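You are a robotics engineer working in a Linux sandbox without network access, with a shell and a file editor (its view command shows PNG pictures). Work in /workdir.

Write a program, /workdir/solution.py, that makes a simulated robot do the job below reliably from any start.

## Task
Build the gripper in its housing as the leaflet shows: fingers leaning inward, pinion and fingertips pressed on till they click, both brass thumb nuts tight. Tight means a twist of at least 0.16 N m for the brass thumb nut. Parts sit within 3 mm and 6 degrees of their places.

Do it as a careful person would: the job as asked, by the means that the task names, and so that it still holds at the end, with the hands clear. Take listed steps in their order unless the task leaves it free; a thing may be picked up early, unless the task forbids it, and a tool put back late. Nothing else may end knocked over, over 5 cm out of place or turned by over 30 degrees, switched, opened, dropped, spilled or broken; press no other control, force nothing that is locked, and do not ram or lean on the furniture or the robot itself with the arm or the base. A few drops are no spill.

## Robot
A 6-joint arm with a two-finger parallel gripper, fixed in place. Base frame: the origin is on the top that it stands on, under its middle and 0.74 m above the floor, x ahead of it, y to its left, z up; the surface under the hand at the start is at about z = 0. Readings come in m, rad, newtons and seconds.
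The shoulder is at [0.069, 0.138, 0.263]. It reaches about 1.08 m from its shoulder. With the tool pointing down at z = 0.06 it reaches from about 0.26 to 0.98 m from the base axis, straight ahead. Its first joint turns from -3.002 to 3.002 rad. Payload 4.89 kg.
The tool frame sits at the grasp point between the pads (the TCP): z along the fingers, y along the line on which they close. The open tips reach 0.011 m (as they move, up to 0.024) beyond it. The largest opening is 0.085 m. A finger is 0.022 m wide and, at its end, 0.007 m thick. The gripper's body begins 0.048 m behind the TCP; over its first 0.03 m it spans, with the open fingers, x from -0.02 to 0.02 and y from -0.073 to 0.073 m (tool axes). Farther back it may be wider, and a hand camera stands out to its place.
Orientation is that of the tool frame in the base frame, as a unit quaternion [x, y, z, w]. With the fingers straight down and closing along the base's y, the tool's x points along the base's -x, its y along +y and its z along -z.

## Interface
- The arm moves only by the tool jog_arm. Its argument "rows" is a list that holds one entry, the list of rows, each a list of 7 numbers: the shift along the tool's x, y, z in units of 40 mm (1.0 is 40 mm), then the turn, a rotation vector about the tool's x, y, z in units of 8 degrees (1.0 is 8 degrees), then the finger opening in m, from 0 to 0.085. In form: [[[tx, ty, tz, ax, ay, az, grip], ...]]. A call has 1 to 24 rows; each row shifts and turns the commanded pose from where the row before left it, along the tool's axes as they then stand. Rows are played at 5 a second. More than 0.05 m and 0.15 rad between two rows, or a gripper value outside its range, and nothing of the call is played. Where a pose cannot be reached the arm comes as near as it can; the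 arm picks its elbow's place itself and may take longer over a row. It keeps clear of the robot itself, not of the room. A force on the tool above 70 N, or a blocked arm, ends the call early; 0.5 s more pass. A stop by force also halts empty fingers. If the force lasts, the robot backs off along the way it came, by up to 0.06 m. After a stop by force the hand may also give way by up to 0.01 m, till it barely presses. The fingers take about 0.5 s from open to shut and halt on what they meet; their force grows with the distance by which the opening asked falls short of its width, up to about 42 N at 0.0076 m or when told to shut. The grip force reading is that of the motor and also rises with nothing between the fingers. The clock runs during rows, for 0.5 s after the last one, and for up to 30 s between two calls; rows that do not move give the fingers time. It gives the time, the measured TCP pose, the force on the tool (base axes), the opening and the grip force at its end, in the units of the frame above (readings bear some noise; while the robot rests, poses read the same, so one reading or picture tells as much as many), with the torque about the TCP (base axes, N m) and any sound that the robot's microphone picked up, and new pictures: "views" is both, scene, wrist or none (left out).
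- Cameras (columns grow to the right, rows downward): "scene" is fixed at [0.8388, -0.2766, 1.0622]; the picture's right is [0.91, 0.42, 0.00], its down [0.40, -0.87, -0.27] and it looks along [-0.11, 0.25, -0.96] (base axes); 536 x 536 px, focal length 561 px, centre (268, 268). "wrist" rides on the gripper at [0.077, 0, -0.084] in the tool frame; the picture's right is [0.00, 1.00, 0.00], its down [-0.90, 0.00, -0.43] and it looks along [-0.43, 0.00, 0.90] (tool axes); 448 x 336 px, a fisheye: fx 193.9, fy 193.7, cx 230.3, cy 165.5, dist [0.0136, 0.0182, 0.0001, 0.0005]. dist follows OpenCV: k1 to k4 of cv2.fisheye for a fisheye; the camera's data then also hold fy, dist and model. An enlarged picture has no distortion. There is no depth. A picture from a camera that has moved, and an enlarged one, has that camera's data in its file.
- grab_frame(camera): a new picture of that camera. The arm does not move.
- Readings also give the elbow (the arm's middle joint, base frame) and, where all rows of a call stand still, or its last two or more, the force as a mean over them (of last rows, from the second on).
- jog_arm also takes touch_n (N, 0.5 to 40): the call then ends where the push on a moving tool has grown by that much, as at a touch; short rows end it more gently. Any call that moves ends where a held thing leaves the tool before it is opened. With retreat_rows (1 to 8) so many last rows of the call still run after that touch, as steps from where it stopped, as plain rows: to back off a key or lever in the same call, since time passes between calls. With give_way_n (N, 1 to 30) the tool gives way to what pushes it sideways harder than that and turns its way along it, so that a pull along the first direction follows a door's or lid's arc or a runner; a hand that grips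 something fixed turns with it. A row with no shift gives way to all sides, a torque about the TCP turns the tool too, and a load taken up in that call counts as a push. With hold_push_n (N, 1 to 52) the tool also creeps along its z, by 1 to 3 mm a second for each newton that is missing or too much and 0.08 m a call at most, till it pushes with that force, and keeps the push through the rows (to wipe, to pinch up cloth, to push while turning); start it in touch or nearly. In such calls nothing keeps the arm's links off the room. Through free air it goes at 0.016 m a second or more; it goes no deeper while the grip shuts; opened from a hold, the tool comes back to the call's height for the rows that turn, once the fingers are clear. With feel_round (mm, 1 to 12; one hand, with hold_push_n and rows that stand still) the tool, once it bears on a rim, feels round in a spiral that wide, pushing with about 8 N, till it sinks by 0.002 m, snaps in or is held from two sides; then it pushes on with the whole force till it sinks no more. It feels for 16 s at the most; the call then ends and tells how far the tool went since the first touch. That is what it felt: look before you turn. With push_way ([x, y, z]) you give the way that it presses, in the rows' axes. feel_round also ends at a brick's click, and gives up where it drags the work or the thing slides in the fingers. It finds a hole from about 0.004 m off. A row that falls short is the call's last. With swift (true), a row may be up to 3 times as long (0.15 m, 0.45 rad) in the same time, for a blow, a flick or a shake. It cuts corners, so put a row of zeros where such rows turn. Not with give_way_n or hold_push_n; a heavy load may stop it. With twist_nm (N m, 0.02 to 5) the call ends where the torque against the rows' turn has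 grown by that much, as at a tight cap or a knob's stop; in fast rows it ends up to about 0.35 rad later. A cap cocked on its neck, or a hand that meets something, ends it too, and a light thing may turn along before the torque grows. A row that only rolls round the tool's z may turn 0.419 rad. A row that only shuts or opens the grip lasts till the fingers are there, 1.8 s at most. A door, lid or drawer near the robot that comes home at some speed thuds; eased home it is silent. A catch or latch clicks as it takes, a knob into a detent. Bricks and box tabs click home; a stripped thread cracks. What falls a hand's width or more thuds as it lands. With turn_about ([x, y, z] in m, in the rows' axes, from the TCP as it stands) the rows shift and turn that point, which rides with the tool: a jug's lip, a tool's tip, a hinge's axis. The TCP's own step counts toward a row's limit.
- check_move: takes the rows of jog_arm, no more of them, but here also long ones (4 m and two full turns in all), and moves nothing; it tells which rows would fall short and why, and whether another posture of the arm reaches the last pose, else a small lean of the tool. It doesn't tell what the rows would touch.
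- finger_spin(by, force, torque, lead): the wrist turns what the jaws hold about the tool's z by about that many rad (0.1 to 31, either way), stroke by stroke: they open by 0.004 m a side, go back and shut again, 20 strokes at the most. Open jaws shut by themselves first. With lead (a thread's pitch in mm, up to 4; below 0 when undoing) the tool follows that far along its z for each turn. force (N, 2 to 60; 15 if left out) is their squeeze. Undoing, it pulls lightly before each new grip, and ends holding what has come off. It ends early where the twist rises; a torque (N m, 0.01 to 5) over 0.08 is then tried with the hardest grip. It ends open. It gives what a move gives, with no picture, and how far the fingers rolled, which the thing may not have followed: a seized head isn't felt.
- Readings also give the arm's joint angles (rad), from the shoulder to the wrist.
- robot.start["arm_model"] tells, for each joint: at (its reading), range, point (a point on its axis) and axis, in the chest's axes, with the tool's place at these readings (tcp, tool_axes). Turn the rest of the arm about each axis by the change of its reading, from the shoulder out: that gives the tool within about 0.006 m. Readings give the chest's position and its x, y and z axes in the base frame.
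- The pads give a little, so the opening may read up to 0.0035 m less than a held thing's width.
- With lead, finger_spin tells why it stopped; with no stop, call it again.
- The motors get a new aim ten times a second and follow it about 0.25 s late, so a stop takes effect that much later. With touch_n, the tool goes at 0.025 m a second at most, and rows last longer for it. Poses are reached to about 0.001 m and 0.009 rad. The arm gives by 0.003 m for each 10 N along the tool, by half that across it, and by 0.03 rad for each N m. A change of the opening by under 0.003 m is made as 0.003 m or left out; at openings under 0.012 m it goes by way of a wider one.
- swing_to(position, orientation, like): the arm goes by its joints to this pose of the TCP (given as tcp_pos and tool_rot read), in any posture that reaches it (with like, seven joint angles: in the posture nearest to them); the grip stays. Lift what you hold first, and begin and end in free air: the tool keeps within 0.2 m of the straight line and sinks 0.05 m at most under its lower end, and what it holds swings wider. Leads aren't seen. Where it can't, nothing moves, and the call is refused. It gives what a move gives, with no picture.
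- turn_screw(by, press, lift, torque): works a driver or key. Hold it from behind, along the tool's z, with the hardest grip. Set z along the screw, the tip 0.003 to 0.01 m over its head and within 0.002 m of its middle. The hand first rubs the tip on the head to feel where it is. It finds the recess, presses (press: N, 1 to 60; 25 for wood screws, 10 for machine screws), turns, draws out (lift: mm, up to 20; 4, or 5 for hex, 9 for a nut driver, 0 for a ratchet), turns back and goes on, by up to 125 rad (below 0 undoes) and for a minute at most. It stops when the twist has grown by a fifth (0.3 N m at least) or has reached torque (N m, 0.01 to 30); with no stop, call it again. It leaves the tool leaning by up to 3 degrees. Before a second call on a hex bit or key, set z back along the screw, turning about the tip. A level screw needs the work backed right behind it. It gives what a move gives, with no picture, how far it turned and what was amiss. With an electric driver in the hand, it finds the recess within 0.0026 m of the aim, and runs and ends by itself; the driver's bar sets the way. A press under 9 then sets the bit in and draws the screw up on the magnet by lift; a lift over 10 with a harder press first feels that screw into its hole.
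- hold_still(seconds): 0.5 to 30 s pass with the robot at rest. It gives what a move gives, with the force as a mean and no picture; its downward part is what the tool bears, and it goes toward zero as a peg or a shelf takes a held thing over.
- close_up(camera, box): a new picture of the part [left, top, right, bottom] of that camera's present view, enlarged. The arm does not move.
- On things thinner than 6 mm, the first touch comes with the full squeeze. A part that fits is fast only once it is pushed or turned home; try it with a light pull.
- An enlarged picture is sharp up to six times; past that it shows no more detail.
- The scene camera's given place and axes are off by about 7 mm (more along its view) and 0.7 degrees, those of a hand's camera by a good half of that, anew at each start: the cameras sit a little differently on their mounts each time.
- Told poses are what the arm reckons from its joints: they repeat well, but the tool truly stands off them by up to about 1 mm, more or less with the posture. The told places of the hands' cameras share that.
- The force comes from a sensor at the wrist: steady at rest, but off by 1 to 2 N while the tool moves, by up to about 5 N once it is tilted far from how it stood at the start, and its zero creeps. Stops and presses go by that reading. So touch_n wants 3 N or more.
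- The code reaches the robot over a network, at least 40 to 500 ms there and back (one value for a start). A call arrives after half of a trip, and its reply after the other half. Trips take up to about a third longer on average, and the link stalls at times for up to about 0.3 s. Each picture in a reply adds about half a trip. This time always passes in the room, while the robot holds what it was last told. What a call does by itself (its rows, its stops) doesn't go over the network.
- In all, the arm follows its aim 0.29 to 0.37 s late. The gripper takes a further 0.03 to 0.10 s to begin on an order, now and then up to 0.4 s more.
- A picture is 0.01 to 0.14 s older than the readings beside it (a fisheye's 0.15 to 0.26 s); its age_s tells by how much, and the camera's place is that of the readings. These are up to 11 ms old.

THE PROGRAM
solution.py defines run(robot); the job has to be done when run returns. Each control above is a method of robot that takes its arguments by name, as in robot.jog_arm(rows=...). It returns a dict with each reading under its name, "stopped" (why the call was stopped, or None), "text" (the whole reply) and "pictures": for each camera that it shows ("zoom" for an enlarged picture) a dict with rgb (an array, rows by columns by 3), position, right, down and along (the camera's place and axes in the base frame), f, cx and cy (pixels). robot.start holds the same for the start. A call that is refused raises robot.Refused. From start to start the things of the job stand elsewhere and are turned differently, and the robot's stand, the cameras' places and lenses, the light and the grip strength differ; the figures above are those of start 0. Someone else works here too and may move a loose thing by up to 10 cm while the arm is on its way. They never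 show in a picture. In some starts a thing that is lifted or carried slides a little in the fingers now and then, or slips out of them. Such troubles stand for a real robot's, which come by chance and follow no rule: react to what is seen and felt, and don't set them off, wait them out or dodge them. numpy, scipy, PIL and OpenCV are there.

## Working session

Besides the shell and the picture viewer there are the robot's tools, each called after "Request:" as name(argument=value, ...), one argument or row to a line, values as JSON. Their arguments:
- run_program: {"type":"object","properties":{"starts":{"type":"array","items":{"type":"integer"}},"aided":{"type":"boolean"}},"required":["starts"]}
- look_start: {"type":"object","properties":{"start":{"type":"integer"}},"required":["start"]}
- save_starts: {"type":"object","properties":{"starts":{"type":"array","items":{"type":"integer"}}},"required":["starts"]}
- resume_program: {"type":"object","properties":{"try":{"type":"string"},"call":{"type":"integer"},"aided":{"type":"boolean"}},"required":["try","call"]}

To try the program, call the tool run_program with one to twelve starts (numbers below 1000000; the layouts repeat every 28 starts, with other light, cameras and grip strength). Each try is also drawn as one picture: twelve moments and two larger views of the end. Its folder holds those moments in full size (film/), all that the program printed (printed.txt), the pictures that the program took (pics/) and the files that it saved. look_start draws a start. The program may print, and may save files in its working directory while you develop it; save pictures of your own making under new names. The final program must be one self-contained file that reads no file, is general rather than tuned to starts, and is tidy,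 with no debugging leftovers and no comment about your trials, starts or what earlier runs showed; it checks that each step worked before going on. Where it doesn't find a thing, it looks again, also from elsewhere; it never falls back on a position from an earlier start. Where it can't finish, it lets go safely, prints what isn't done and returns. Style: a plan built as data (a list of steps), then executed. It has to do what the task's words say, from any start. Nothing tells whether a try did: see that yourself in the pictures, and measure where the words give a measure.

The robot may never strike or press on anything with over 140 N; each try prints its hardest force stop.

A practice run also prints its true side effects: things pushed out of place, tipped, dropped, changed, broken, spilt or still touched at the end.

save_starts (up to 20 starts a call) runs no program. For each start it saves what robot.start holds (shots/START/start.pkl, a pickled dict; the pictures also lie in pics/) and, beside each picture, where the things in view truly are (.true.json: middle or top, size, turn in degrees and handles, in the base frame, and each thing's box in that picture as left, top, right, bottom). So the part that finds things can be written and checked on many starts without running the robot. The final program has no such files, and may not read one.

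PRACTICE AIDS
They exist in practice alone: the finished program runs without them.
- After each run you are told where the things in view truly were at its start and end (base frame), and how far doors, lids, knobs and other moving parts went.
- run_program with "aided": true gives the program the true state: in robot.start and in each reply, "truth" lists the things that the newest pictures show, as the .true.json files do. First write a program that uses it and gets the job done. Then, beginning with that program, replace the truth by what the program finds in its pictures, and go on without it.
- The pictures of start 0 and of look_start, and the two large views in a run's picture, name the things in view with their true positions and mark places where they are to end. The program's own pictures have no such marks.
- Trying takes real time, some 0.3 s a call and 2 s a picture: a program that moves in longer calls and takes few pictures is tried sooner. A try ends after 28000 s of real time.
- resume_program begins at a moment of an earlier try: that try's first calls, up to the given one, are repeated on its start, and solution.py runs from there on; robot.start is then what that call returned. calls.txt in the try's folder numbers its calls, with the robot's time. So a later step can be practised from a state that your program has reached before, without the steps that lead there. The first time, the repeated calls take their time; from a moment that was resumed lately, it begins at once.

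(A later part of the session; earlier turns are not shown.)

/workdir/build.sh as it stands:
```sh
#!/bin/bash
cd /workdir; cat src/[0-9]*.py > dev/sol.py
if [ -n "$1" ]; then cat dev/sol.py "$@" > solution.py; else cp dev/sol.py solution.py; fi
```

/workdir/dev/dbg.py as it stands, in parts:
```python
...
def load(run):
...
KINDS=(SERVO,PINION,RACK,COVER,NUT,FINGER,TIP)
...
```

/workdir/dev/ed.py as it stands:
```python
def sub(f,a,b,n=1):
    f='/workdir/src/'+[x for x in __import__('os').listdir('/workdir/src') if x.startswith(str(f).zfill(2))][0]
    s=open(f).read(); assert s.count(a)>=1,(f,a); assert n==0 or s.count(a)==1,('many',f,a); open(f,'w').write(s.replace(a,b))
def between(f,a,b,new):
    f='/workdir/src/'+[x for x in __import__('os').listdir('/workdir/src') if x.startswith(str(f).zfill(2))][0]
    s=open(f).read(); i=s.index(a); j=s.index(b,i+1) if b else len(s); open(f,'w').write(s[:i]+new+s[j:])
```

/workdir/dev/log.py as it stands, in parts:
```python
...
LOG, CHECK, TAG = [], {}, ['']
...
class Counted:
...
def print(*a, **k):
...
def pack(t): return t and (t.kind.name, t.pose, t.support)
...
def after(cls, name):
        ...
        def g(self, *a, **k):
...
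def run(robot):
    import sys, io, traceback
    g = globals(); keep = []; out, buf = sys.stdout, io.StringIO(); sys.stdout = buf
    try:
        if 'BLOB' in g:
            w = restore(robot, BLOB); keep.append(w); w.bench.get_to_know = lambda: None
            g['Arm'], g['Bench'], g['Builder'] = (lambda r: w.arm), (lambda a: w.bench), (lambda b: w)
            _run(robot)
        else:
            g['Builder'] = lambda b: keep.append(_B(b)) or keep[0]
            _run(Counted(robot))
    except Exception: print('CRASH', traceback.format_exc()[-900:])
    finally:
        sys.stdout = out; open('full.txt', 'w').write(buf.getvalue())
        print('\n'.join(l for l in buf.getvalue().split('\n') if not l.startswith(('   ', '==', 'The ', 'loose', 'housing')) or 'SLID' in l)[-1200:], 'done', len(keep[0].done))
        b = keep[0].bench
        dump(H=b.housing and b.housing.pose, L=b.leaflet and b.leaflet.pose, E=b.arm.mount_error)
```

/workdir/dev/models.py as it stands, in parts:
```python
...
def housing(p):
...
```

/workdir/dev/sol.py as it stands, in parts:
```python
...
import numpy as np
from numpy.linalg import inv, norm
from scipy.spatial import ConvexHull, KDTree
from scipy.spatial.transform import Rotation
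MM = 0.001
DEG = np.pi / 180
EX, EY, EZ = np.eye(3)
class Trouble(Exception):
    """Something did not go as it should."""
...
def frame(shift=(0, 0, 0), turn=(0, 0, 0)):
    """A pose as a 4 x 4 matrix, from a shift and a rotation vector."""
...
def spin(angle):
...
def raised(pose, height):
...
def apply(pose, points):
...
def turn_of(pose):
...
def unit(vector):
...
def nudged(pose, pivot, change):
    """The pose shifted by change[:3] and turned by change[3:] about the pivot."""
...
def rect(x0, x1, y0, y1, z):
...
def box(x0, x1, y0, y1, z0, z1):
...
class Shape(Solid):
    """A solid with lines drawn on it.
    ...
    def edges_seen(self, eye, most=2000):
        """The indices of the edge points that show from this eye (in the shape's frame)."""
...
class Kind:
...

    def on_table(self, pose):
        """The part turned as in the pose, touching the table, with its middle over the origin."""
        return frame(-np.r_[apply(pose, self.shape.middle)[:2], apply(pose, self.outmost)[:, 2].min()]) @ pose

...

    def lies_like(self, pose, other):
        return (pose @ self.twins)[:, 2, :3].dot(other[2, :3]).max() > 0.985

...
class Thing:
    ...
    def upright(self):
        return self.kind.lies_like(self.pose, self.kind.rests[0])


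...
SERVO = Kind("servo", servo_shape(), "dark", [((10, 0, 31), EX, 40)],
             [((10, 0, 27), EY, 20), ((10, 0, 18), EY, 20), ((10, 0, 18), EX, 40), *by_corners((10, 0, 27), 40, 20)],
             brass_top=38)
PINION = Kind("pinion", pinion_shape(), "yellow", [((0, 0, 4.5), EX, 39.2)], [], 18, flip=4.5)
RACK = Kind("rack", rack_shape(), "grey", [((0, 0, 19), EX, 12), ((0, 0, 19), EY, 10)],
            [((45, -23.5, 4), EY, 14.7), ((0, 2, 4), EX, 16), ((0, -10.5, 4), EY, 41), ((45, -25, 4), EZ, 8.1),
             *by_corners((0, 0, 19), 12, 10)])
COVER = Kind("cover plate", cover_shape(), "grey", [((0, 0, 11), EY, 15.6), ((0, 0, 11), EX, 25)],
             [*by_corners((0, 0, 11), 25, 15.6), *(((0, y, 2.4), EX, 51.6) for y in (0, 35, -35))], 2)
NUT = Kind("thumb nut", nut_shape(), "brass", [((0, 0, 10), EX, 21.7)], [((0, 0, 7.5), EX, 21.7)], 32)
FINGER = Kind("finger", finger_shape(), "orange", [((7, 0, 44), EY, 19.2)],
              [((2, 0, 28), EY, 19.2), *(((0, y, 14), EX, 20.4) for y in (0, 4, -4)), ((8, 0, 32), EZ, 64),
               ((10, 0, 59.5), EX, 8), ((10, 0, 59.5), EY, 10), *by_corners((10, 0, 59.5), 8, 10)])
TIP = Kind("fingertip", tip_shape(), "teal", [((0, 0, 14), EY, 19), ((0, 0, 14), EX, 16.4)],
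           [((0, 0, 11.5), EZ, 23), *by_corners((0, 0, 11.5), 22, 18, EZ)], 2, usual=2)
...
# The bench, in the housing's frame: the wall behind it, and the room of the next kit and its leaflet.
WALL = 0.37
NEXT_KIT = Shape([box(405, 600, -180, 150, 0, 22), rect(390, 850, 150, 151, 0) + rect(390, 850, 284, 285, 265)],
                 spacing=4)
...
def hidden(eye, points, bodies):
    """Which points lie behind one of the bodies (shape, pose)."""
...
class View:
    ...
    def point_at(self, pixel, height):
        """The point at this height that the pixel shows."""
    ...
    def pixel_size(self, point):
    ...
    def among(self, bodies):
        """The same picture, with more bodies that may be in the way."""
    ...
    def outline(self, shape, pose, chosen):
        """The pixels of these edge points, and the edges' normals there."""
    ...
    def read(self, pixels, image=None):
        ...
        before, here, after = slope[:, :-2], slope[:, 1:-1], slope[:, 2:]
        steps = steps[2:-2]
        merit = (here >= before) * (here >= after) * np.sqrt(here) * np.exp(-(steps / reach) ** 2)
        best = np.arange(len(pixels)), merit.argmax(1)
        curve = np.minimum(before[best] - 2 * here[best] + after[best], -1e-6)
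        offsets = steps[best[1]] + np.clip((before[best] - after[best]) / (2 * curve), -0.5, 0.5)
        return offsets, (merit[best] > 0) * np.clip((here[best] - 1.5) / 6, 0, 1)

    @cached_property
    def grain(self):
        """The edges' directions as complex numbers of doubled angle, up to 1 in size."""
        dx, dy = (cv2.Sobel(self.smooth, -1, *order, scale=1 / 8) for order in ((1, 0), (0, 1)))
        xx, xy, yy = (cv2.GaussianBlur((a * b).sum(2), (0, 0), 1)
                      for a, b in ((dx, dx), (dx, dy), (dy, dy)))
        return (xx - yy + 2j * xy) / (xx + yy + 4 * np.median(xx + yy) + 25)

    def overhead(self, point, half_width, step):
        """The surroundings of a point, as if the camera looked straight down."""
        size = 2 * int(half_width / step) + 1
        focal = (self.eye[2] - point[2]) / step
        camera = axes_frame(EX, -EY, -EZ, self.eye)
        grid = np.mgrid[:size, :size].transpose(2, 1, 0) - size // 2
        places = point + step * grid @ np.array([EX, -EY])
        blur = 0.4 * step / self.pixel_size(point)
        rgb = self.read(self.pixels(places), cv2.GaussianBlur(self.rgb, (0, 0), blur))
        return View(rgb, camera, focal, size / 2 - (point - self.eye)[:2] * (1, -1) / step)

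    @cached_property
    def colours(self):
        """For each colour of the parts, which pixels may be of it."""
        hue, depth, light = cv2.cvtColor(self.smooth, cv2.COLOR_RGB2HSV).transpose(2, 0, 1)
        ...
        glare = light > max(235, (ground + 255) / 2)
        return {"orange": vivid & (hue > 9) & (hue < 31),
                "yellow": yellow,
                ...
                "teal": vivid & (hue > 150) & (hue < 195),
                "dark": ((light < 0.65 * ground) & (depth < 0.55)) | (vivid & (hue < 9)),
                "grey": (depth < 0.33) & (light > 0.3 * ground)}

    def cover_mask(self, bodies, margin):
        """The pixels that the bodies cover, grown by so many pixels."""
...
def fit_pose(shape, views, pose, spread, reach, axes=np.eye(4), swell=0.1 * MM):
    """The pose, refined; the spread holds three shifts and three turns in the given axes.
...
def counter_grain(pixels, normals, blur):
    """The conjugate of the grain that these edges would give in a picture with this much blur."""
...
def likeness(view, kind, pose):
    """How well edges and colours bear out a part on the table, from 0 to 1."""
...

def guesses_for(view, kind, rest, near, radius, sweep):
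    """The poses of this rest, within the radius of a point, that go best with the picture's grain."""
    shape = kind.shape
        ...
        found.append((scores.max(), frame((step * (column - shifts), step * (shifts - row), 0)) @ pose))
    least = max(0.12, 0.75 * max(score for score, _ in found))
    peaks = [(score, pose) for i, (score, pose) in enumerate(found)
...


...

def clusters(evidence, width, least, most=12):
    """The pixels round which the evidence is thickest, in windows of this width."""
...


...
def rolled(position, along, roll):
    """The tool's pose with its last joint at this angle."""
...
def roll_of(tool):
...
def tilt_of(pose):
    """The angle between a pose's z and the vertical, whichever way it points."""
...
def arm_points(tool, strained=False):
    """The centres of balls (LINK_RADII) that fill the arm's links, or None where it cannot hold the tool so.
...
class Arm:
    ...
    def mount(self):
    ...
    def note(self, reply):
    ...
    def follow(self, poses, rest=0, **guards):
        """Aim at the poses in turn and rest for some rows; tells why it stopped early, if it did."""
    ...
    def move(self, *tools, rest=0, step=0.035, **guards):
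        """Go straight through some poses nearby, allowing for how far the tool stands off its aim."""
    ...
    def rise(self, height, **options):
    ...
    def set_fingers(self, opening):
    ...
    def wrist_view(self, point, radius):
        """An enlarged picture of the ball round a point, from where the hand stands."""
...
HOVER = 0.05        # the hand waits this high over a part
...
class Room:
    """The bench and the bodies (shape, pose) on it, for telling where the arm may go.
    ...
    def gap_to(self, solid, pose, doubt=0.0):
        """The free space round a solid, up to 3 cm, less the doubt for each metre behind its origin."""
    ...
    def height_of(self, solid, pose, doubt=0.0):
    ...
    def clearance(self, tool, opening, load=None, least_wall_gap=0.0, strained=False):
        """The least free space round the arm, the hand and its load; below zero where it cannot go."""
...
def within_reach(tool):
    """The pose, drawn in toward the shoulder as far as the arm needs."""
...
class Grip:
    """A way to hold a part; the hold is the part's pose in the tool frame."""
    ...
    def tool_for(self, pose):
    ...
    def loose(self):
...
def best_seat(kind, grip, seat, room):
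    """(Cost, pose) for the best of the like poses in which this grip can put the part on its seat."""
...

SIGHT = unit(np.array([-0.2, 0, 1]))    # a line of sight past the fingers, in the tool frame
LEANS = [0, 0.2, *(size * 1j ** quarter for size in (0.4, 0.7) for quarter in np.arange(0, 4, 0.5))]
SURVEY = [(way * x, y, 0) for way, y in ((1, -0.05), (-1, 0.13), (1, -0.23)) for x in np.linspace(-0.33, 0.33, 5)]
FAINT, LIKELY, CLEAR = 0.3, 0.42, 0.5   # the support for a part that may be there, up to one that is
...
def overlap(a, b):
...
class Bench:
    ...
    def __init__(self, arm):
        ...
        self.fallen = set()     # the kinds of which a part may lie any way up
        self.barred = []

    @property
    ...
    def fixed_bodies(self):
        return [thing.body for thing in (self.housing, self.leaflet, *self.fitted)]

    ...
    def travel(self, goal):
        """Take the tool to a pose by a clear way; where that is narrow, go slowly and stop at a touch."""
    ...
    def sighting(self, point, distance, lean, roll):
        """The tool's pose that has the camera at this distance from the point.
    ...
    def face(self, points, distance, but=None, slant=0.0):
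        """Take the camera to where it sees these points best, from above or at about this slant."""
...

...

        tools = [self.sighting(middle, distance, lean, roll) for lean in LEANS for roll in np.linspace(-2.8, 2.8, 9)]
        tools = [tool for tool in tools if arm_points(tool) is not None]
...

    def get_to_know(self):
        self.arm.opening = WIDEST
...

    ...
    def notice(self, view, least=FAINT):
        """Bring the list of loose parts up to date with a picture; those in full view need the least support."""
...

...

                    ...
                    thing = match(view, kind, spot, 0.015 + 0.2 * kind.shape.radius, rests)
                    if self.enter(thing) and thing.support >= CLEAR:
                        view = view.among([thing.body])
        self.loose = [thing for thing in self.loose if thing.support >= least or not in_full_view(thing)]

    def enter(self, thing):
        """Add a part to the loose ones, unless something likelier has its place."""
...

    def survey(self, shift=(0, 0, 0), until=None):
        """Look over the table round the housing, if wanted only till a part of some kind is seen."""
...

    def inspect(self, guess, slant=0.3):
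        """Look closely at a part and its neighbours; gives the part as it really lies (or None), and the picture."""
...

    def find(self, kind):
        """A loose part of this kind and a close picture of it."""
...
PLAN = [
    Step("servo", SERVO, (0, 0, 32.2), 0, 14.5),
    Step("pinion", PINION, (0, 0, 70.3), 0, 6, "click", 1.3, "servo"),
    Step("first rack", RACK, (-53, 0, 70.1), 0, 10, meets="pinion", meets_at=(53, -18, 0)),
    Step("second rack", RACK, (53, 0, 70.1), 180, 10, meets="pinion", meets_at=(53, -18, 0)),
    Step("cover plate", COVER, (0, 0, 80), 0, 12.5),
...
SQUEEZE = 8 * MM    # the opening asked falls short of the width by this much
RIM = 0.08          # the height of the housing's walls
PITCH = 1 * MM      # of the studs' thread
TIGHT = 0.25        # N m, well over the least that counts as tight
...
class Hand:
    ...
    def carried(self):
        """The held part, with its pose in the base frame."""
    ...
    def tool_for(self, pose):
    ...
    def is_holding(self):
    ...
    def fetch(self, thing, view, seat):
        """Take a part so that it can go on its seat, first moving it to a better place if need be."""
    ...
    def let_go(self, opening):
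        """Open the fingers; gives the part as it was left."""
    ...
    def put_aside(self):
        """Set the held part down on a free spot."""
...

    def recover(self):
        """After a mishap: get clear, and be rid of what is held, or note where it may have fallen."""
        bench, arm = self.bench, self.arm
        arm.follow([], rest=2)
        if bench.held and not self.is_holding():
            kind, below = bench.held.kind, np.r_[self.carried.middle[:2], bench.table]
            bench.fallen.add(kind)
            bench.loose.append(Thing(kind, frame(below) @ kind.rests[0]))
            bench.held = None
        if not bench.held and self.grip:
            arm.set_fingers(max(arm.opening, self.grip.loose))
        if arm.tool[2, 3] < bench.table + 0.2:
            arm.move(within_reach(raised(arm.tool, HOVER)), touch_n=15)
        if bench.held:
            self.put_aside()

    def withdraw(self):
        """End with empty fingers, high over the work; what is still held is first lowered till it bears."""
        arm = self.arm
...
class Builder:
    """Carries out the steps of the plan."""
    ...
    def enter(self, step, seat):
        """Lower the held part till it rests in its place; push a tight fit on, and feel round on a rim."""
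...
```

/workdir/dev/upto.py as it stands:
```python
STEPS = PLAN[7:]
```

Request:
run_program(
  starts=[39],
)

```text
start 39: the program ran to its end; ended at 439 s after 218 calls; force stops 0; side effects: none; picture: runs/031_start39/film.png
truly, at the start (base frame, m): servo middle [0.492, -0.311, 0.022], turned 112.0 degrees; toothed rack middle [0.438, -0.595, 0.016], turned 52.0 degrees; gripper finger middle [0.53, -0.273, 0.032], turned 69.0 degrees; toothed rack middle [0.895, -0.655, 0.016], turned -5.0 degrees; gripper finger middle [0.444, -0.266, 0.032], turned 17.0 degrees; cover plate middle [0.567, -0.688, 0.009], turned 34.0 degrees; pinion middle [0.607, -0.348, 0.005], turned -17.0 degrees; fingertip middle [0.532, -0.559, 0.008], turned -178.0 degrees; fingertip middle [0.283, -0.587, 0.008], turned 144.0 degrees; brass thumb nut middle [0.644, -0.599, 0.007], turned 115.0 degrees; brass thumb nut middle [0.513, -0.774, 0.007], turned -152.0 degrees
truly, at the end (base frame, m): toothed rack middle [0.573, -0.475, 0.086], turned -45.0 degrees; gripper finger middle [0.53, -0.273, 0.032], turned 69.0 degrees; toothed rack middle [0.616, -0.487, 0.086], turned 135.0 degrees; gripper finger middle [0.444, -0.266, 0.032], turned 17.0 degrees; cover plate middle [0.592, -0.502, 0.096], turned 122.0 degrees; pinion middle [0.594, -0.481, 0.075], turned -85.0 degrees; brass thumb nut middle [0.513, -0.774, 0.007], turned -152.0 degrees; leaflet middle [0.74, -0.261, 0.133], turned -46.0 degrees; roller middle [0.785, -0.799, 0.008], turned -45.0 degrees
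   SLID [ 0.79  0.53  0.4   0.01 -0.   -0.17] q 0.81 gap 39.1 pic 37
   SLID [ 0.71  0.36 -0.25 -0.    0.    0.05] q 0.65 gap 12.0 pic 56
   SLID [ 0.48  0.37 -1.48 -0.   -1.38  0.05] q 0.65 gap 12.0 pic 75
   SLID [ 1.53  0.09  0.72  0.    5.11 -0.11] q 0.75 gap 12.0 pic 76
Trouble: the arm stopped on its way: stopped in row 18: the held thing left the tool; the commanded pose is now the measured one.
Trouble: the camera cannot get to look there.
Trouble: the camera cannot get to look there.
Trouble: the camera cannot get to look there.
Trouble: the camera cannot get to look there.
Trouble: the camera cannot get to look there.
Not done: cover plate, first thumb nut, second thumb nut, first finger, second finger, first fingertip, second fingertip
 done 4
```

```bash
cd /workdir && tail -32 runs/031_start39/full.txt | cut -c1-220
```

```text
   SLID [ 0.71  0.36 -0.25 -0.    0.    0.05] q 0.65 gap 12.0 pic 56
   took w12 tilt 0 [-0.24  0.36 -0.61 -0.    0.    0.05] q 0.65 gap 12.0 pic 56
   lined [-0.34  0.26 13.14 -0.03  0.31  0.02] seen [ 0.47  0.06 -0.06] pic 61
   #136 jog_arm {'touch_n': 4} | stopped in row 9: the force on the tool changed by as much as was asked | {} z 106.6 F [-0.6, -0.3, 1.1] gap 12.0
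   entered [-0.16  0.42  0.42 -0.16 -0.08  0.07]
   measured [ 0.84 -0.38  0.34 -0.16 -0.06  0.05] q 0.81 pic 65
The first rack is in.
== second rack call 144 t 279.0 cpu 73
   inspect rack q 0.73 -> 0.80 [ 897. -655.   16.] up 1.00 pic 67
   took w10 tilt 35 [-0.41  0.02  0.63  0.   -0.    0.01] q 0.48 gap 10.1 pic 69
   #160 jog_arm {'touch_n': 3} | stopped in row 6: the force on the tool changed by as much as was asked | {} z 34.9 F [-3.2, 0.8, 1.6] gap 10.1
   inspect rack q 0.78 -> 0.79 [ 405. -631.   16.] up 1.00 pic 73
   SLID [ 0.48  0.37 -1.48 -0.   -1.38  0.05] q 0.65 gap 12.0 pic 75
   took w12 tilt 0 [ 0.08  0.37 -1.11 -0.   -1.38  0.05] q 0.65 gap 12.0 pic 75
   SLID [ 1.53  0.09  0.72  0.    5.11 -0.11] q 0.75 gap 12.0 pic 76
   lined [-0.3  -0.09 13.13 -0.03  0.07 -0.03] seen [ 0.52  0.13 -0.25] pic 79
   #179 jog_arm {'touch_n': 4} | stopped in row 9: the force on the tool changed by as much as was asked | {} z 107.3 F [-0.1, 0.4, 1.0] gap 12.0
   entered [ 0.72  0.23  0.97 -0.07  0.06 -0.  ]
   measured [-0.44 -0.53  0.39 -0.05  0.05  0.08] q 0.80 pic 83
The second rack is in.
== cover plate call 187 t 374.5 cpu 103
   inspect cover plate q 0.86 -> 0.89 [ 568. -688.    8.] up 1.00 pic 85
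   took w16 tilt 0 [ 0.38  0.3  -0.14 -0.   -0.   -0.13] q 0.69 gap 16.1 pic 87
   #198 jog_arm {} | stopped in row 18: the held thing left the tool | {} z 162.8 F [-0.1, -0.2, 0.3] gap 6.5
Trouble: the arm stopped on its way: stopped in row 18: the held thing left the tool; the commanded pose is now the measured one.
   inspect cover plate q 1.00 -> None pic 89
Trouble: the camera cannot get to look there.
Trouble: the camera cannot get to look there.
Trouble: the camera cannot get to look there.
Trouble: the camera cannot get to look there.
Trouble: the camera cannot get to look there.
Not done: cover plate, first thumb nut, second thumb nut, first finger, second finger, first fingertip, second fingertip
```

View /workdir/runs/031_start39/film.png

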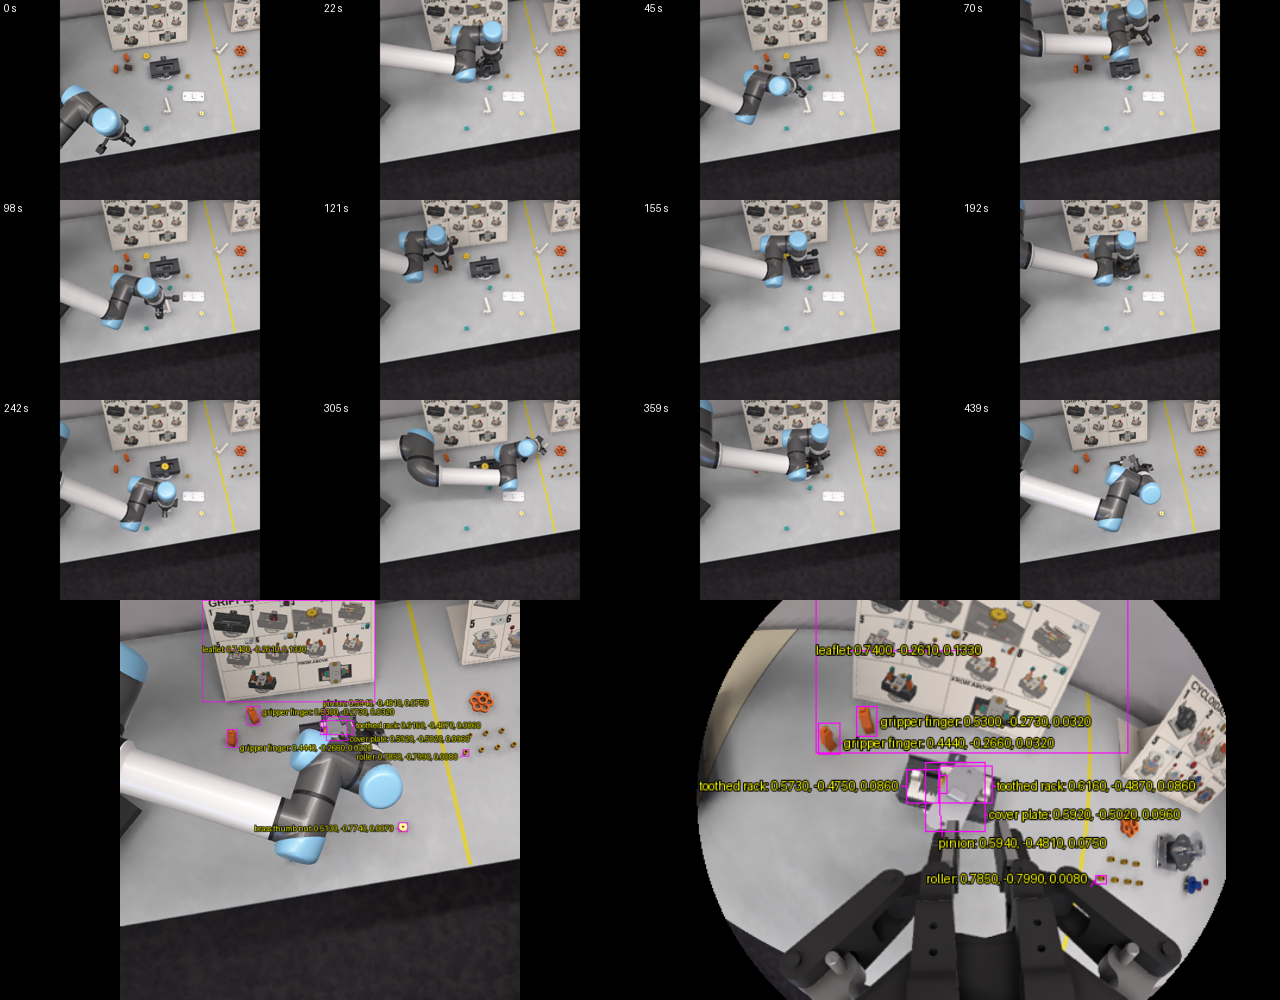

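```bash
cd /workdir/dev && cat > /tmp/e1.py <<'EOF'
from ed import *
between(70,"    def face(","        tools = [self.sighting",'''    def face(self, points, distance, but=None, slant=0.0, unlike=()):
        """Take the camera to where it sees these points best: at about this slant, and unlike some earlier views."""
        arm, room, bodies, middle = self.arm, self.room(), self.bodies(but), points.mean(0)
        now = roll_of(arm.tool)

        def cost(tool):
            eye = apply(tool, arm.mount[:3, 3])
            way = unit(eye - middle)
            return (abs(np.arccos(way[2]) - slant) + 0.3 * tilt_of(tool) + 0.06 * abs(roll_of(tool) - now)
                    + 2 * hidden(eye, points, bodies).mean()
                    + 5 * sum(max(0, way @ unit(view.eye - middle) - 0.75) for view in unlike))

''')
EOF
PYTHONPATH=. python /tmp/e1.py && cat > dropdata.py <<'EOF'


# ---- dev: drop parts over the housing, picture them
import random
def _views(b, point, radius, tag):
    out = []
    for slant in (0, 0.55, 0.55):
        b.face(point[None], 0.23, slant=slant, unlike=out)
        out.append(b.arm.wrist_view(point, radius)); LOG[-1].update(case=tag, point=point)
    return out
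def _dropping(self, step):
    if step.name in self.done: return
    b, hand, arm = self.bench, self.hand, self.arm
    rng = np.random.default_rng(SEED)
    TAG[0] = step.name
    place = b.housing.pose @ frame(np.multiply(step.at, MM), step.yaw * DEG * EZ)
    hand.fetch(*b.find(step.kind), place)
    _, twin = best_seat(step.kind, hand.grip, place, b.room())
    goal = raised(twin, max(step.depth * MM, b.table + RIM - twin[2, 3]) + 0.018 + rng.uniform(0, 0.02))
    goal = frame(np.r_[rng.uniform(-0.02, 0.02, 2), 0]) @ goal @ spin(rng.uniform(-.5, .5))
    b.travel(hand.tool_for(goal))
    hand.let_go(hand.grip.wide); arm.follow([], rest=5); arm.rise(0.05)
    top = apply(b.housing.pose, (0, 0, 0.08))
    b.face(top[None], 0.25); arm.wrist_view(top, 0.135); LOG[-1].update(case='wide', point=top)
    tr = [x for x in arm.robot.last.get('truth', []) if NAMES.get(x['name']) is step.kind]
    tr = min(tr, key=lambda x: norm(np.array(x['centre']) - goal[:3, 3]))
    print('dropped', tr)
    _views(b, np.array(tr['centre']) + rng.uniform(-1, 1, 3) * 0.4 * step.kind.shape.radius, 1.5 * step.kind.shape.radius + 0.025, 'study')
    LOG[-1].update(truth=tr, kind=step.kind.name, fitted=[pack(t) for t in b.fitted], loose=[pack(t) for t in b.loose])
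    raise KeyError
NAMES={'servo':SERVO,'toothed rack':RACK,'gripper finger':FINGER,'cover plate':COVER,'pinion':PINION,'fingertip':TIP,'brass thumb nut':NUT}
Builder.carry_out = _dropping
SEED = 1
EOF
cd .. && grep "^==" runs/031_start39/full.txt; python -c "
import json;print(json.load(open('shots/0/pics/000_scene.true.json'))['things'][1])"
```

```text
== servo call 45 t 105.0 cpu 38
== pinion call 70 t 155.2 cpu 46
== first rack call 117 t 227.7 cpu 60
== second rack call 144 t 279.0 cpu 73
== cover plate call 187 t 374.5 cpu 103
{'name': 'toothed rack', 'centre': [0.985, -0.258, 0.016], 'size': [0.083, 0.041, 0.032], 'yaw': 47.0, 'tilt': 0, 'foot_top_z': [0.0, 0.032], 'box': [323, 451, 375, 477]}
```

```bash
cd /workdir/dev && rm dropdata.py && cat > /tmp/e1.py <<'EOF'
from ed import *
sub(20,'''    def on_table(self, pose):''','''    @cached_property
    def leanings(self):
        """Poses about the part's middle with every side up, some 18 degrees apart; its rests come first."""
        poses = [frame(turn=turn_of(rest)) for rest in self.rests]
        for i in range(500):
            height = 1 - (i + 0.5) / 250
            pose = frame(turn=np.arccos(height) * EY) @ spin(2.39996 * i)
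            if not any(self.lies_like(pose, other, 16 * DEG) for other in poses):
                poses.append(pose)
        return [pose @ frame(-self.shape.middle) for pose in poses]

    def on_table(self, pose):''')
sub(20,'''    def lies_like(self, pose, other):
        return (pose @ self.twins)[:, 2, :3].dot(other[2, :3]).max() > 0.985''','''    def lies_like(self, pose, other, within=10 * DEG):
        return (pose @ self.twins)[:, 2, :3].dot(other[2, :3]).max() > np.cos(within)''')
sub(20,"return self.kind.lies_like(self.pose, self.kind.rests[0])","return self.kind.lies_like(self.pose, self.kind.rests[0], 2 * DEG)")
sub(30,'''        return {"orange"''','''        black = (light < 0.65 * ground) & (depth < 0.55)
        return {"orange"''')
sub(30,'''                "dark": ((light < 0.65 * ground) & (depth < 0.55)) | (vivid & (hue < 9)),''','''                "black": black,
                "dark": black | (vivid & (hue < 9)),''')
between(30,"def guesses_for(","    least = max(0.12",'''class Grain:
    """The grain round a point as seen from above, for trying a shape at all shifts up to some radius."""

    def __init__(self, view, shape, middle, radius, step):
        self.shape, self.shifts = shape, int(radius / step) + 1
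        slant = norm(middle - view.eye) / (view.eye[2] - middle[2])
        self.top = view.overhead(middle, radius + 1.15 * slant * shape.radius + 3 * step, step)
        self.windows = sliding_window_view(self.top.grain.astype(np.complex64), (2 * self.shifts + 1,) * 2)
        self.blur = 1.6 * max(1, view.pixel_size(middle) / step)

    def scores(self, pose, most):
        """How well so many of the shape's edge points go with the grain, for each shift in rows and columns."""
        chosen = self.shape.edges_seen(apply(inv(pose), self.top.eye), most)
        pixels, normals = self.top.outline(self.shape, pose, chosen)
        columns, rows = np.clip(pixels.round().astype(int) - self.shifts, 0, len(self.windows) - 1).T
        wanted = counter_grain(pixels, normals, self.blur)
        return np.tensordot(wanted, self.windows[rows, columns], 1).real / abs(wanted).sum()


def guesses_for(view, kind, rest, near, radius, sweep):
    """The poses of this rest, within the radius of a point, that go best with the picture's grain."""
    shape = kind.shape
    step = (shape.radius + 0.022) / 65
    grain = Grain(view, shape, near + apply(rest, shape.middle)[2] * EZ, radius, step)
    fold = kind.fold if abs(rest[2, 2]) > 0.99 else 1
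    half = min(sweep, np.pi / fold)
    found = []
    for yaw in np.linspace(-half, half, int(half * shape.radius / step / 1.25) + 2)[:-1]:
        pose = frame(near, yaw * EZ) @ rest
        scores = grain.scores(pose, 170 + 30 * fold)
        row, column = np.subtract(np.unravel_index(scores.argmax(), scores.shape), grain.shifts)
        found.append((scores.max(), frame((step * column, -step * row, 0)) @ pose))
''')
sub(0,"from numpy.linalg import inv, norm\n","from numpy.lib.stride_tricks import sliding_window_view\nfrom numpy.linalg import inv, norm\n")
sub(30,"def clusters(",'''def places_of_colour(views, kind, points):
    """Those of the points that lie amid the part's colour in the pictures."""
    shares = []
    for view in views:
        width = int(kind.shape.radius / view.pixel_size(points.mean(0))) + 1
        coloured = cv2.blur(view.colours[kind.colour].astype(np.float32), (width, width))
        shares.append(view.read(view.pixels(points).reshape(-1, 1, 2)[:32000], coloured).ravel())
    share = np.mean(shares, 0)
    return points[share >= 0.6 * min(share.max(), 0.6)]


def guesses_askew(views, kind, near, reach):
    """The poses, any way up and with the middle within reach (x, y, z) of a point, that go best with the grain."""
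    shape = kind.shape
    step = shape.radius / 22
    grid = np.stack(np.meshgrid(*(np.arange(-far, far, 1.2 * step) for far in reach)), -1).reshape(-1, 3)
    points = places_of_colour(views, kind, near + grid)
    near, grains, lookups = points.mean(0), [], []
    for view in views:
        shifts = (points - view.eye)[:, :2] * ((view.eye - near)[2] / (view.eye - points)[:, 2:]) - (near - view.eye)[:2]
        grains.append(Grain(view, shape, near, abs(shifts).max(), step))
        lookups.append(tuple((shifts[:, ::-1] * (-1, 1) / step).round().astype(int).T + grains[-1].shifts))
    found = []
    for leaning, yaw in product(kind.leanings, np.arange(0, 360, 9) * DEG):
        scores = sum(grain.scores(frame(near, yaw * EZ) @ leaning, 110)[lookup] for grain, lookup in zip(grains, lookups))
        found.append((scores.max(), frame(points[scores.argmax()], yaw * EZ) @ leaning))
    poses = []
    for _, pose in sorted(found, key=lambda guess: -guess[0]):
        if not any(are_alike(kind, pose, other) for other in poses):
            poses.append(pose)
        if len(poses) == 30:
            return poses
    return poses


def are_alike(kind, pose, other):
    turns = np.einsum("nij,ij->n", (pose @ kind.twins)[:, :3, :3], other[:3, :3])
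    near = norm(apply(pose, kind.shape.middle) - apply(other, kind.shape.middle)) < kind.shape.radius / 4
    return near and turns.max() > 1 + 2 * np.cos(14 * DEG)


def match_askew(views, kind, poses, misfit):
    """The likeliest part in several pictures, refined from these poses; misfit tells how far one is from resting."""
    shape = kind.shape
    spread = (*[0.2 * shape.radius] * 3, *[10 * DEG] * 3)

    def refined(pose, reach):
        pose = fit_pose(shape, views, pose, spread, reach * shape.radius)
        doubt = np.interp(misfit(Thing(kind, pose)), (1.5 * MM, 5 * MM), (1, 0.5))
        return Thing(kind, pose, doubt * np.mean([likeness(view, kind, pose) for view in views]))

    things = [refined(pose, 0.12) for pose in poses]
    for _ in range(2):
        things.sort(key=lambda thing: -thing.support)
        things += [refined(nudged(rival.pose, rival.middle, np.r_[0, 0, 0, 6 * DEG * turn]), 0.06)
                   for rival in things[:3] for turn in (*np.eye(3), *-np.eye(3))]
    return max(things, key=lambda thing: thing.support)


def clusters(''')
sub(30,"        shares.append(view.read(view.pixels(points).reshape(-1, 1, 2)[:32000], coloured).ravel())\n",
"        columns, rows = np.clip(view.pixels(points), 0, len(coloured) - 1).astype(int).T\n        shares.append(coloured[rows, columns])\n")

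sub(70,"        self.barred = []\n","        self.hints = []         # spots where such a part may lie askew\n        self.barred = []\n")
sub(70,'''                    if self.enter(thing) and thing.support >= CLEAR:
                        view = view.among([thing.body])
''','''                    if self.enter(thing) and thing.support >= CLEAR:
                        view = view.among([thing.body])
                    elif kind in self.fallen:
                        self.hints.append(replace(thing, pose=frame(spot) @ kind.rests[0]))
''')
between(70,"    def find(self, kind):",None,'''    def misfit(self, thing):
        """How far a part is from just touching the table or other things."""
        room = Room(self.housing.pose, self.fixed_bodies() + [other.body for other in self.loose if not overlap(thing, other)])
        return abs(min(room.gap_to(*thing.body), room.height_of(*thing.body)))

    def study(self, kind, point, rise):
        """Look from three sides for a part that may lie any way, up to some height over or under a point."""
        radius, views = kind.shape.radius, []
        aside = 0.008 + 0.5 * radius
        for slant in (0, 0.55, 0.55):
            self.face(point[None], 0.23, slant=slant, unlike=views)
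            views.append(self.arm.wrist_view(point, radius + aside + 0.6 * rise).among(self.fixed_bodies()))
        poses = guesses_askew(views, kind, point, (aside, aside, rise))
        thing = match_askew(views, kind, poses, self.misfit)
        if thing.support < LIKELY:
            return None, views[0]
        self.loose = [other for other in self.loose if not overlap(thing, other)] + [thing]
        return thing, views[0]

    def spots_on_housing(self, kind):
        """Points on the housing where a part of this kind may lie: its colour, where no such part belongs."""
        top = apply(self.housing.pose, (0, 0, RIM + 0.005))
        self.face(top[None], 0.25)
        view = self.arm.wrist_view(top, 0.135)
        alike = [thing.body for thing in self.fitted if thing.kind.colour == kind.colour]
        evidence = (view.colours[kind.colour] & ~view.colours["black"] & ~view.cover_mask(alike + view.blockers, 2)
                    & view.cover_mask([self.housing.body], 0 if kind.colour == "grey" else 12))
        return [view.point_at(pixel, top[2])
                for pixel in clusters(evidence, 2 * kind.shape.radius / view.pixel_size(top), 0.04, 2)]

    def sightings(self, kind, slant):
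        """Close looks at the places where a part of this kind may be; each gives the part (or None) and a picture."""
        if kind in self.fallen:
            for spot in self.spots_on_housing(kind):
                yield self.study(kind, spot, 0.035)
        for _ in range(5):
            guesses = [thing for thing in self.loose if thing.kind is kind]
            if guesses:
                yield self.inspect(max(guesses, key=lambda thing: thing.support), slant)
        for _ in range(3):
            hints = [hint for hint in self.hints if hint.kind is kind]
            if hints:
                hint = max(hints, key=lambda hint: hint.support)
                self.hints = [other for other in self.hints if norm(other.middle - hint.middle) > 0.03]
                rise = 0.5 * kind.shape.radius
                yield self.study(kind, np.r_[hint.middle[:2], self.table + rise + 0.004], rise)

    def find(self, kind):
        """A loose part of this kind and a close picture of it."""
        for shift, slant in ((None, 0.3), ((0, 0, 0), 0.5), ((-0.1, 0.08, 0), 0), ((0.08, -0.06, 0), 0.6)):
            if shift:
                self.survey(shift, until=kind)
                self.fallen.add(kind)
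            for thing, view in self.sightings(kind, slant):
                if thing:
                    return thing, view
        raise Trouble(f"no {kind.name} is to be seen")


''')
sub(80,"RIM = 0.08          # the height of the housing's walls\n","")
sub(20,"WALL = 0.37\n","WALL = 0.37\n")
sub(70,"SIGHT = unit(","RIM = 0.08                              # the height of the housing's walls\nSIGHT = unit(")
EOF
PYTHONPATH=. python /tmp/e1.py && cat >> log.py <<'EOF'
@after(Bench, 'study')
def _(self, r, kind, point, rise):
    t = r[0]; LOG[-1].update(study=(kind.name, point, rise), found=pack(t), fitted=[pack(t) for t in self.fitted], loose=[pack(x) for x in self.loose if x is not t])
    print('   study', kind.name, (point / MM).round(), '->', t and '%.2f %s up %s' % (t.support, (t.middle / MM).round(), t.pose[2, :3]), 'pic', len(LOG) - 1, 'cpu %.0f' % time.process_time())
EOF
cd .. && ./build.sh dev/log.py && cd dev && python - <<'EOF'
from dbg import *
for k in KINDS:
    t=time.time(); print(k.name,len(k.leanings),time.time()-t)
EOF
```

```text
servo 118 0.1994917392730713
pinion 6 0.06022071838378906
rack 118 0.19522333145141602
cover plate 62 0.12931346893310547
thumb nut 11 0.0679941177368164
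finger 118 0.22277593612670898
fingertip 60 0.13513565063476562
```

```bash
cd /workdir && cat > resume.py <<'EOF'
import sys,pickle,base64
d=pickle.load(open(f'/workdir/runs/{sys.argv[1]}/log.pkl','rb')); c=d['check'][sys.argv[2]]
open('/workdir/dev/blob.py','w').write('BLOB = %r\n'%base64.b64encode(c).decode()+('SLIPPED = %s\n'%sys.argv[3] if len(sys.argv)>3 else ''))
print('resume',sys.argv[1],'call',pickle.loads(c)['n'])
EOF
python - <<'EOF'
s=open('dev/log.py').read()
s=s.replace("""            g['Arm'], g['Bench']""","""            if 'SLIPPED' in g:
                kind = PLAN[len(w.done)].kind; w.arm.robot.n = SLIPPED; w.arm.note(robot.start); w.arm.aim = w.arm.tool
                w.bench.loose.remove(max((t for t in w.bench.loose if t.kind is kind), key=lambda t: t.support))
                w.bench.held = Thing(kind, frame()); w.hand.grip = Grip(frame(), 0.03, 0.04, 0); w.hand.recover()
            g['Arm'], g['Bench']""")
s=s.replace("""    if step.name in self.done: return
    TAG""","""    if step.name in self.done: return
    if len(self.done) >= globals().get('UPTO', 99): return
    TAG""")
open('dev/log.py','w').write(s)
EOF
python resume.py 031_start39 "cover plate" 198 && echo "UPTO = 5" > dev/upto.py && ./build.sh dev/blob.py dev/upto.py dev/log.py
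```

```text
resume 031_start39 call 187
```

Request:
resume_program(
  try="031_start39",
  call=198,
)

```text
start 39: the program ran to its end; ended at 569 s after 75 calls; force stops 0; side effects: none; picture: runs/032_start39/film.png
truly, at the start (base frame, m): servo middle [0.492, -0.311, 0.022], turned 112.0 degrees; toothed rack middle [0.438, -0.595, 0.016], turned 52.0 degrees; gripper finger middle [0.53, -0.273, 0.032], turned 69.0 degrees; toothed rack middle [0.895, -0.655, 0.016], turned -5.0 degrees; gripper finger middle [0.444, -0.266, 0.032], turned 17.0 degrees; cover plate middle [0.567, -0.688, 0.009], turned 34.0 degrees; pinion middle [0.607, -0.348, 0.005], turned -17.0 degrees; fingertip middle [0.532, -0.559, 0.008], turned -178.0 degrees; fingertip middle [0.283, -0.587, 0.008], turned 144.0 degrees; brass thumb nut middle [0.644, -0.599, 0.007], turned 115.0 degrees; brass thumb nut middle [0.513, -0.774, 0.007], turned -152.0 degrees
truly, at the end (base frame, m): toothed rack middle [0.573, -0.475, 0.086], turned -45.0 degrees; gripper finger middle [0.53, -0.273, 0.032], turned 69.0 degrees; toothed rack middle [0.616, -0.487, 0.086], turned 135.0 degrees; gripper finger middle [0.444, -0.266, 0.032], turned 17.0 degrees; cover plate middle [0.594, -0.481, 0.089], turned 135.0 degrees; fingertip middle [0.532, -0.559, 0.008], turned -178.0 degrees; fingertip middle [0.283, -0.587, 0.008], turned 144.0 degrees; brass thumb nut middle [0.644, -0.599, 0.007], turned 115.0 degrees; brass thumb nut middle [0.513, -0.774, 0.007], turned -152.0 degrees; leaflet middle [0.74, -0.261, 0.133], turned -46.0 degrees; roller middle [0.785, -0.799, 0.008], turned -45.0 degrees; roller middle [0.833, -0.783, 0.008], turned -45.0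 degrees
   SLID [ 0.73  0.26  0.46 -0.   -0.   -0.06] q 0.58 gap 16.1 pic 5
Trouble: the arm stopped on its way: stopped in row 6: the held thing left the tool; the commanded pose is now the measured one.
 done 5
```

```bash
cd /workdir && cat runs/032_start39/full.txt | cut -c1-220; cat dev/show.py
```

```text
The servo is in.
The pinion is in.
The first rack is in.
The second rack is in.
loose: inger 0.82 (445 -266); ertip 0.54 (534 -559); b nut 0.87 (645 -600); plate 0.39 (776 -760); inger 0.82 (530 -273); ertip 0.66 (284 -588); b nut 0.79 (514 -775); plate 0.56 (1058 -669); plate 1.00 (594 -485)
== cover plate call 201 t 407.7 cpu 1
   study cover plate [ 594. -499.   85.] -> 0.68 [ 593. -502.   96.] up [-0.01 -0.14  0.99] pic 3 cpu 33
   SLID [ 0.73  0.26  0.46 -0.   -0.   -0.06] q 0.58 gap 16.1 pic 5
   took w16 tilt 8 [ 0.32  0.26  0.44 -0.   -0.   -0.06] q 0.58 gap 16.1 pic 5
   #222 jog_arm {'touch_n': 3} | stopped in row 6: the force on the tool changed by as much as was asked | {} z 30.1 F [-0.9, 0.7, 0.6] gap 16.1
   inspect cover plate q 0.90 -> 0.70 [ 383. -483.    8.] up 1.00 pic 9
   took w16 tilt 0 [ 0.32  0.15  0.47 -0.   -0.    0.  ] q 0.80 gap 16.1 pic 11
   #234 jog_arm {} | stopped in row 6: the held thing left the tool | {'heard': 'thud'} z 164.2 F [-0.8, 0.6, 0.5] gap 6.5
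Trouble: the arm stopped on its way: stopped in row 6: the held thing left the tool; the commanded pose is now the measured one.
   inspect cover plate q 1.00 -> None pic 14
   inspect cover plate q 0.06 -> None pic 16
   inspect cover plate q 0.82 -> 0.84 [ 395. -476.    8.] up 1.00 pic 18
   took w16 tilt 0 [-0.22  0.17  0.1  -0.   -0.   -0.01] q 0.80 gap 16.1 pic 20
   lined [ 0.18  0.34 15.11  0.07  0.11 -0.27] seen [-0.11  0.32 -0.06] pic 26
   #265 jog_arm {'touch_n': 4} | stopped in row 10: the force on the tool changed by as much as was asked | {} z 112.7 F [-0.6, -0.1, 1.0] gap 16.1
   entered [-0.06  0.52  0.36 -0.04  0.12  0.37]
   measured [0.44 0.28 0.25 0.01 0.1  0.49] q 0.86 pic 30
The cover plate is in.
The first thumb nut is in.
The second thumb nut is in.
The first finger is in.
The second finger is in.
The first fingertip is in.
The second fingertip is in.
from dbg import *
# show.py run first last [cols]  : views with their fits
d=load(sys.argv[1]); K={k.name:k for k in (*SOUGHT,)}
idx=[int(a) for a in sys.argv[2].split(',')] if len(sys.argv)>2 else None
if idx is None:
    for i,m in enumerate(d['views']): print(i,m['tag'].replace('<_',' ').split(' ')[0][:14]+':'+m['step'][:1]+m['step'][-3:],end=' | ')
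else:
    T=[]
    for i in idx:
        v,m=d['V'][i],d['views'][i]; it=[]
        if 'after' in m: it=[(K[m['kind']].shape,m['tool']@m['after'])]
        elif m.get('found'): it=[(K[m['found'][0]].shape,m['found'][1])]
        T.append(overlay(v,it,text=f"{i} {m['tag']}"))
    sheet(T,'/tmp/m.png',int(sys.argv[3]) if len(sys.argv)>3 else 3)
```

```bash
cd /workdir/dev && cat > /tmp/e1.py <<'EOF'
from ed import *
between(20,"NEXT_KIT = ","STAND = ",'''NEXT_KIT = Shape([box(405, 600, -180, 150, 0, 22)], spacing=4)
NEXT_LEAFLET = Shape([rect(390, 850, 150, 151, 0) + rect(390, 850, 284, 285, 265)], spacing=4)
''')
sub(70,"        return [thing.body for thing in (self.housing, self.leaflet, *self.fitted)]",
       "        return [thing.body for thing in (self.housing, self.leaflet, *self.fitted)] + [(NEXT_LEAFLET, self.housing.pose)]")
between(70,"        tools = [self.sighting(middle","    def get_to_know",'''        for farther in (0, 0.05, 0.1, 0.15):
            tools = [self.sighting(middle, distance + farther, lean, roll)
                     for lean, roll in product(LEANS, np.linspace(-2.8, 2.8, 9))]
            for tool in sorted((tool for tool in tools if arm_points(tool) is not None), key=cost):
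                if room.clearance(tool, arm.gap, self.held) > 0.015:
                    return self.travel(tool)
        raise Trouble("the camera cannot get to look there")

''')
between(70,"    def survey(","    def inspect(",'''    def look_over(self, point):
        with suppress(Trouble):
            self.face(point[None], 0.27)
            self.notice(self.arm.wrist_view(point, 0.135))

    def survey(self, shift=(0, 0, 0), until=None):
        """Look over the table round the housing, if wanted only till a part of some kind is seen."""
        for spot in SURVEY:
            self.look_over(apply(self.housing.pose, np.add(spot, shift)))
            if any(thing.kind is until and thing.support >= CLEAR for thing in self.loose):
                return

''')
between(80,"    def recover(","    def withdraw(",'''    def recover(self):
        """After a mishap: get clear, and be rid of what is held, or look where it may have fallen."""
        bench, arm = self.bench, self.arm
        arm.follow([], rest=2)
        lost = bench.held and not self.is_holding() and self.carried
        if lost:
            bench.fallen.add(lost.kind)
            bench.held = None
        if not bench.held and self.grip:
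            arm.set_fingers(max(arm.opening, self.grip.loose))
        if arm.tool[2, 3] < bench.table + 0.2:
            arm.move(within_reach(raised(arm.tool, HOVER)), touch_n=15)
        if lost:
            bench.look_over(np.r_[lost.middle[:2], bench.table])
        elif bench.held:
            self.put_aside()

''')
EOF
PYTHONPATH=. python /tmp/e1.py && cat > drop.py <<'EOF'


# ---- dev: injected drops.  DROPS = {step name: 'h' (over the housing) | 't' (over the table)}
_rng = np.random.default_rng(SEED)
_lu = Builder.line_up
def _line_up(self, step, seat):
    mode = DROPS.pop(step.name, None)
    if mode:
        b, hand, arm = self.bench, self.hand, self.arm
        if mode == 'h':
            goal = raised(seat, max(step.depth * MM, b.table + RIM - seat[2, 3]) + 0.018 + _rng.uniform(0, 0.025))
            tool = hand.tool_for(frame(np.r_[_rng.uniform(-0.025, 0.025, 2), 0]) @ goal) @ spin(_rng.uniform(-.3, .3))
        else:
            for _ in range(100):
                p = apply(b.housing.pose, (_rng.uniform(-.22, .22), _rng.uniform(-.2, .08), _rng.uniform(0.1, 0.17)))
                tool = rolled(p, unit(np.r_[_rng.uniform(-.6, .6, 2), -1]), _rng.uniform(-2.5, 2.5))
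                if norm((p - b.housing.pose[:3, 3])[:2]) > 0.09 and b.room().clearance(tool, 0.06, b.held) > 0.02: break
        b.travel(tool)
        arm.set_fingers(hand.grip.wide + 0.01); arm.follow([], rest=4)
        print('   INJECTED', mode, (hand.carried.middle / MM).round())
        raise Trouble('injected drop ' + mode + ' ' + step.name)
    return _lu(self, step, seat)
Builder.line_up = _line_up
EOF
cat > mkdrop.py <<'EOF'
import sys
names=['servo','pinion','first rack','second rack','cover plate','first thumb nut','second thumb nut','first finger','second finger','first fingertip','second fingertip']
open('/workdir/dev/dropcfg.py','w').write('SEED = %s\nDROPS = %r\n'%(sys.argv[2],{n:m for n,m in zip(names,sys.argv[1]) if m!='-'}))
EOF
python mkdrop.py hhhhhhhhhhh 1; cd .. && ./build.sh dev/log.py dev/dropcfg.py dev/drop.py && python -c "import solution"
```

```text
(no output)
```

Request:
run_program(
  starts=[30],
)

```text
start 30: the program ran to its end; ended at 916 s after 484 calls; force stops 0; side effects: none; picture: runs/033_start30/film.png
truly, at the start (base frame, m): servo middle [0.683, 0.438, 0.022], turned -96.0 degrees; toothed rack middle [0.501, 0.066, 0.016], turned -49.0 degrees; gripper finger middle [0.904, 0.399, 0.032], turned -81.0 degrees; toothed rack middle [0.57, 0.447, 0.016], turned 38.0 degrees; gripper finger middle [0.536, 0.538, 0.032], turned -123.0 degrees; cover plate middle [0.565, 0.203, 0.009], turned 94.0 degrees; pinion middle [0.857, 0.457, 0.005], turned 0.0 degrees; fingertip middle [0.652, 0.481, 0.008], turned 90.0 degrees; fingertip middle [0.722, 0.395, 0.008], turned 51.0 degrees; brass thumb nut middle [0.475, 0.163, 0.007], turned -147.0 degrees; brass thumb nut middle [0.441, 0.189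, 0.007], turned -135.0 degrees; roller middle [0.348, 0.086, 0.008], turned -135.0 degrees; roller middle [0.332, 0.134, 0.008], turned -135.0 degrees; roller middle [0.301, 0.103, 0.008], turned -135.0 degrees; roller middle [0.316, 0.054, 0.008], turned -135.0 degrees; lobed disc middle [0.375, -0.021, 0.01], turned -123.0 degrees
truly, at the end (base frame, m): servo middle [0.643, 0.318, 0.054], turned -135.0 degrees; toothed rack middle [0.501, 0.066, 0.016], turned -49.0 degrees; gripper finger middle [0.904, 0.399, 0.032], turned -81.0 degrees; toothed rack middle [0.57, 0.447, 0.016], turned 38.0 degrees; gripper finger middle [0.536, 0.538, 0.032], turned -123.0 degrees; cover plate middle [0.565, 0.203, 0.009], turned 94.0 degrees; pinion middle [0.65, 0.324, 0.075], turned -75.0 degrees; fingertip middle [0.652, 0.481, 0.008], turned 90.0 degrees; fingertip middle [0.722, 0.395, 0.008], turned 51.0 degrees; brass thumb nut middle [0.475, 0.163, 0.007], turned -147.0 degrees; brass thumb nut middle [0.441, 0.189, 0.007], turned -135.0 degrees; leaflet middle [0.819, 0.102, 0.133], turned -133.0 degrees; roller middle [0.332, 0.134, 0.008], turned -135.0 degrees
Trouble: injected drop h servo.
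Trouble: injected drop h pinion.
Trouble: the pinion does not sit right.
Trouble: the pinion does not sit right.
Trouble: the pinion does not sit right.
Trouble: the pinion does not sit right.
Trouble: the pinion does not sit right.
Not done: pinion, first rack, second rack, cover plate, first thumb nut, second thumb nut, first finger, second finger, first fingertip, second fingertip
 done 1
BUG NoneType: None
```

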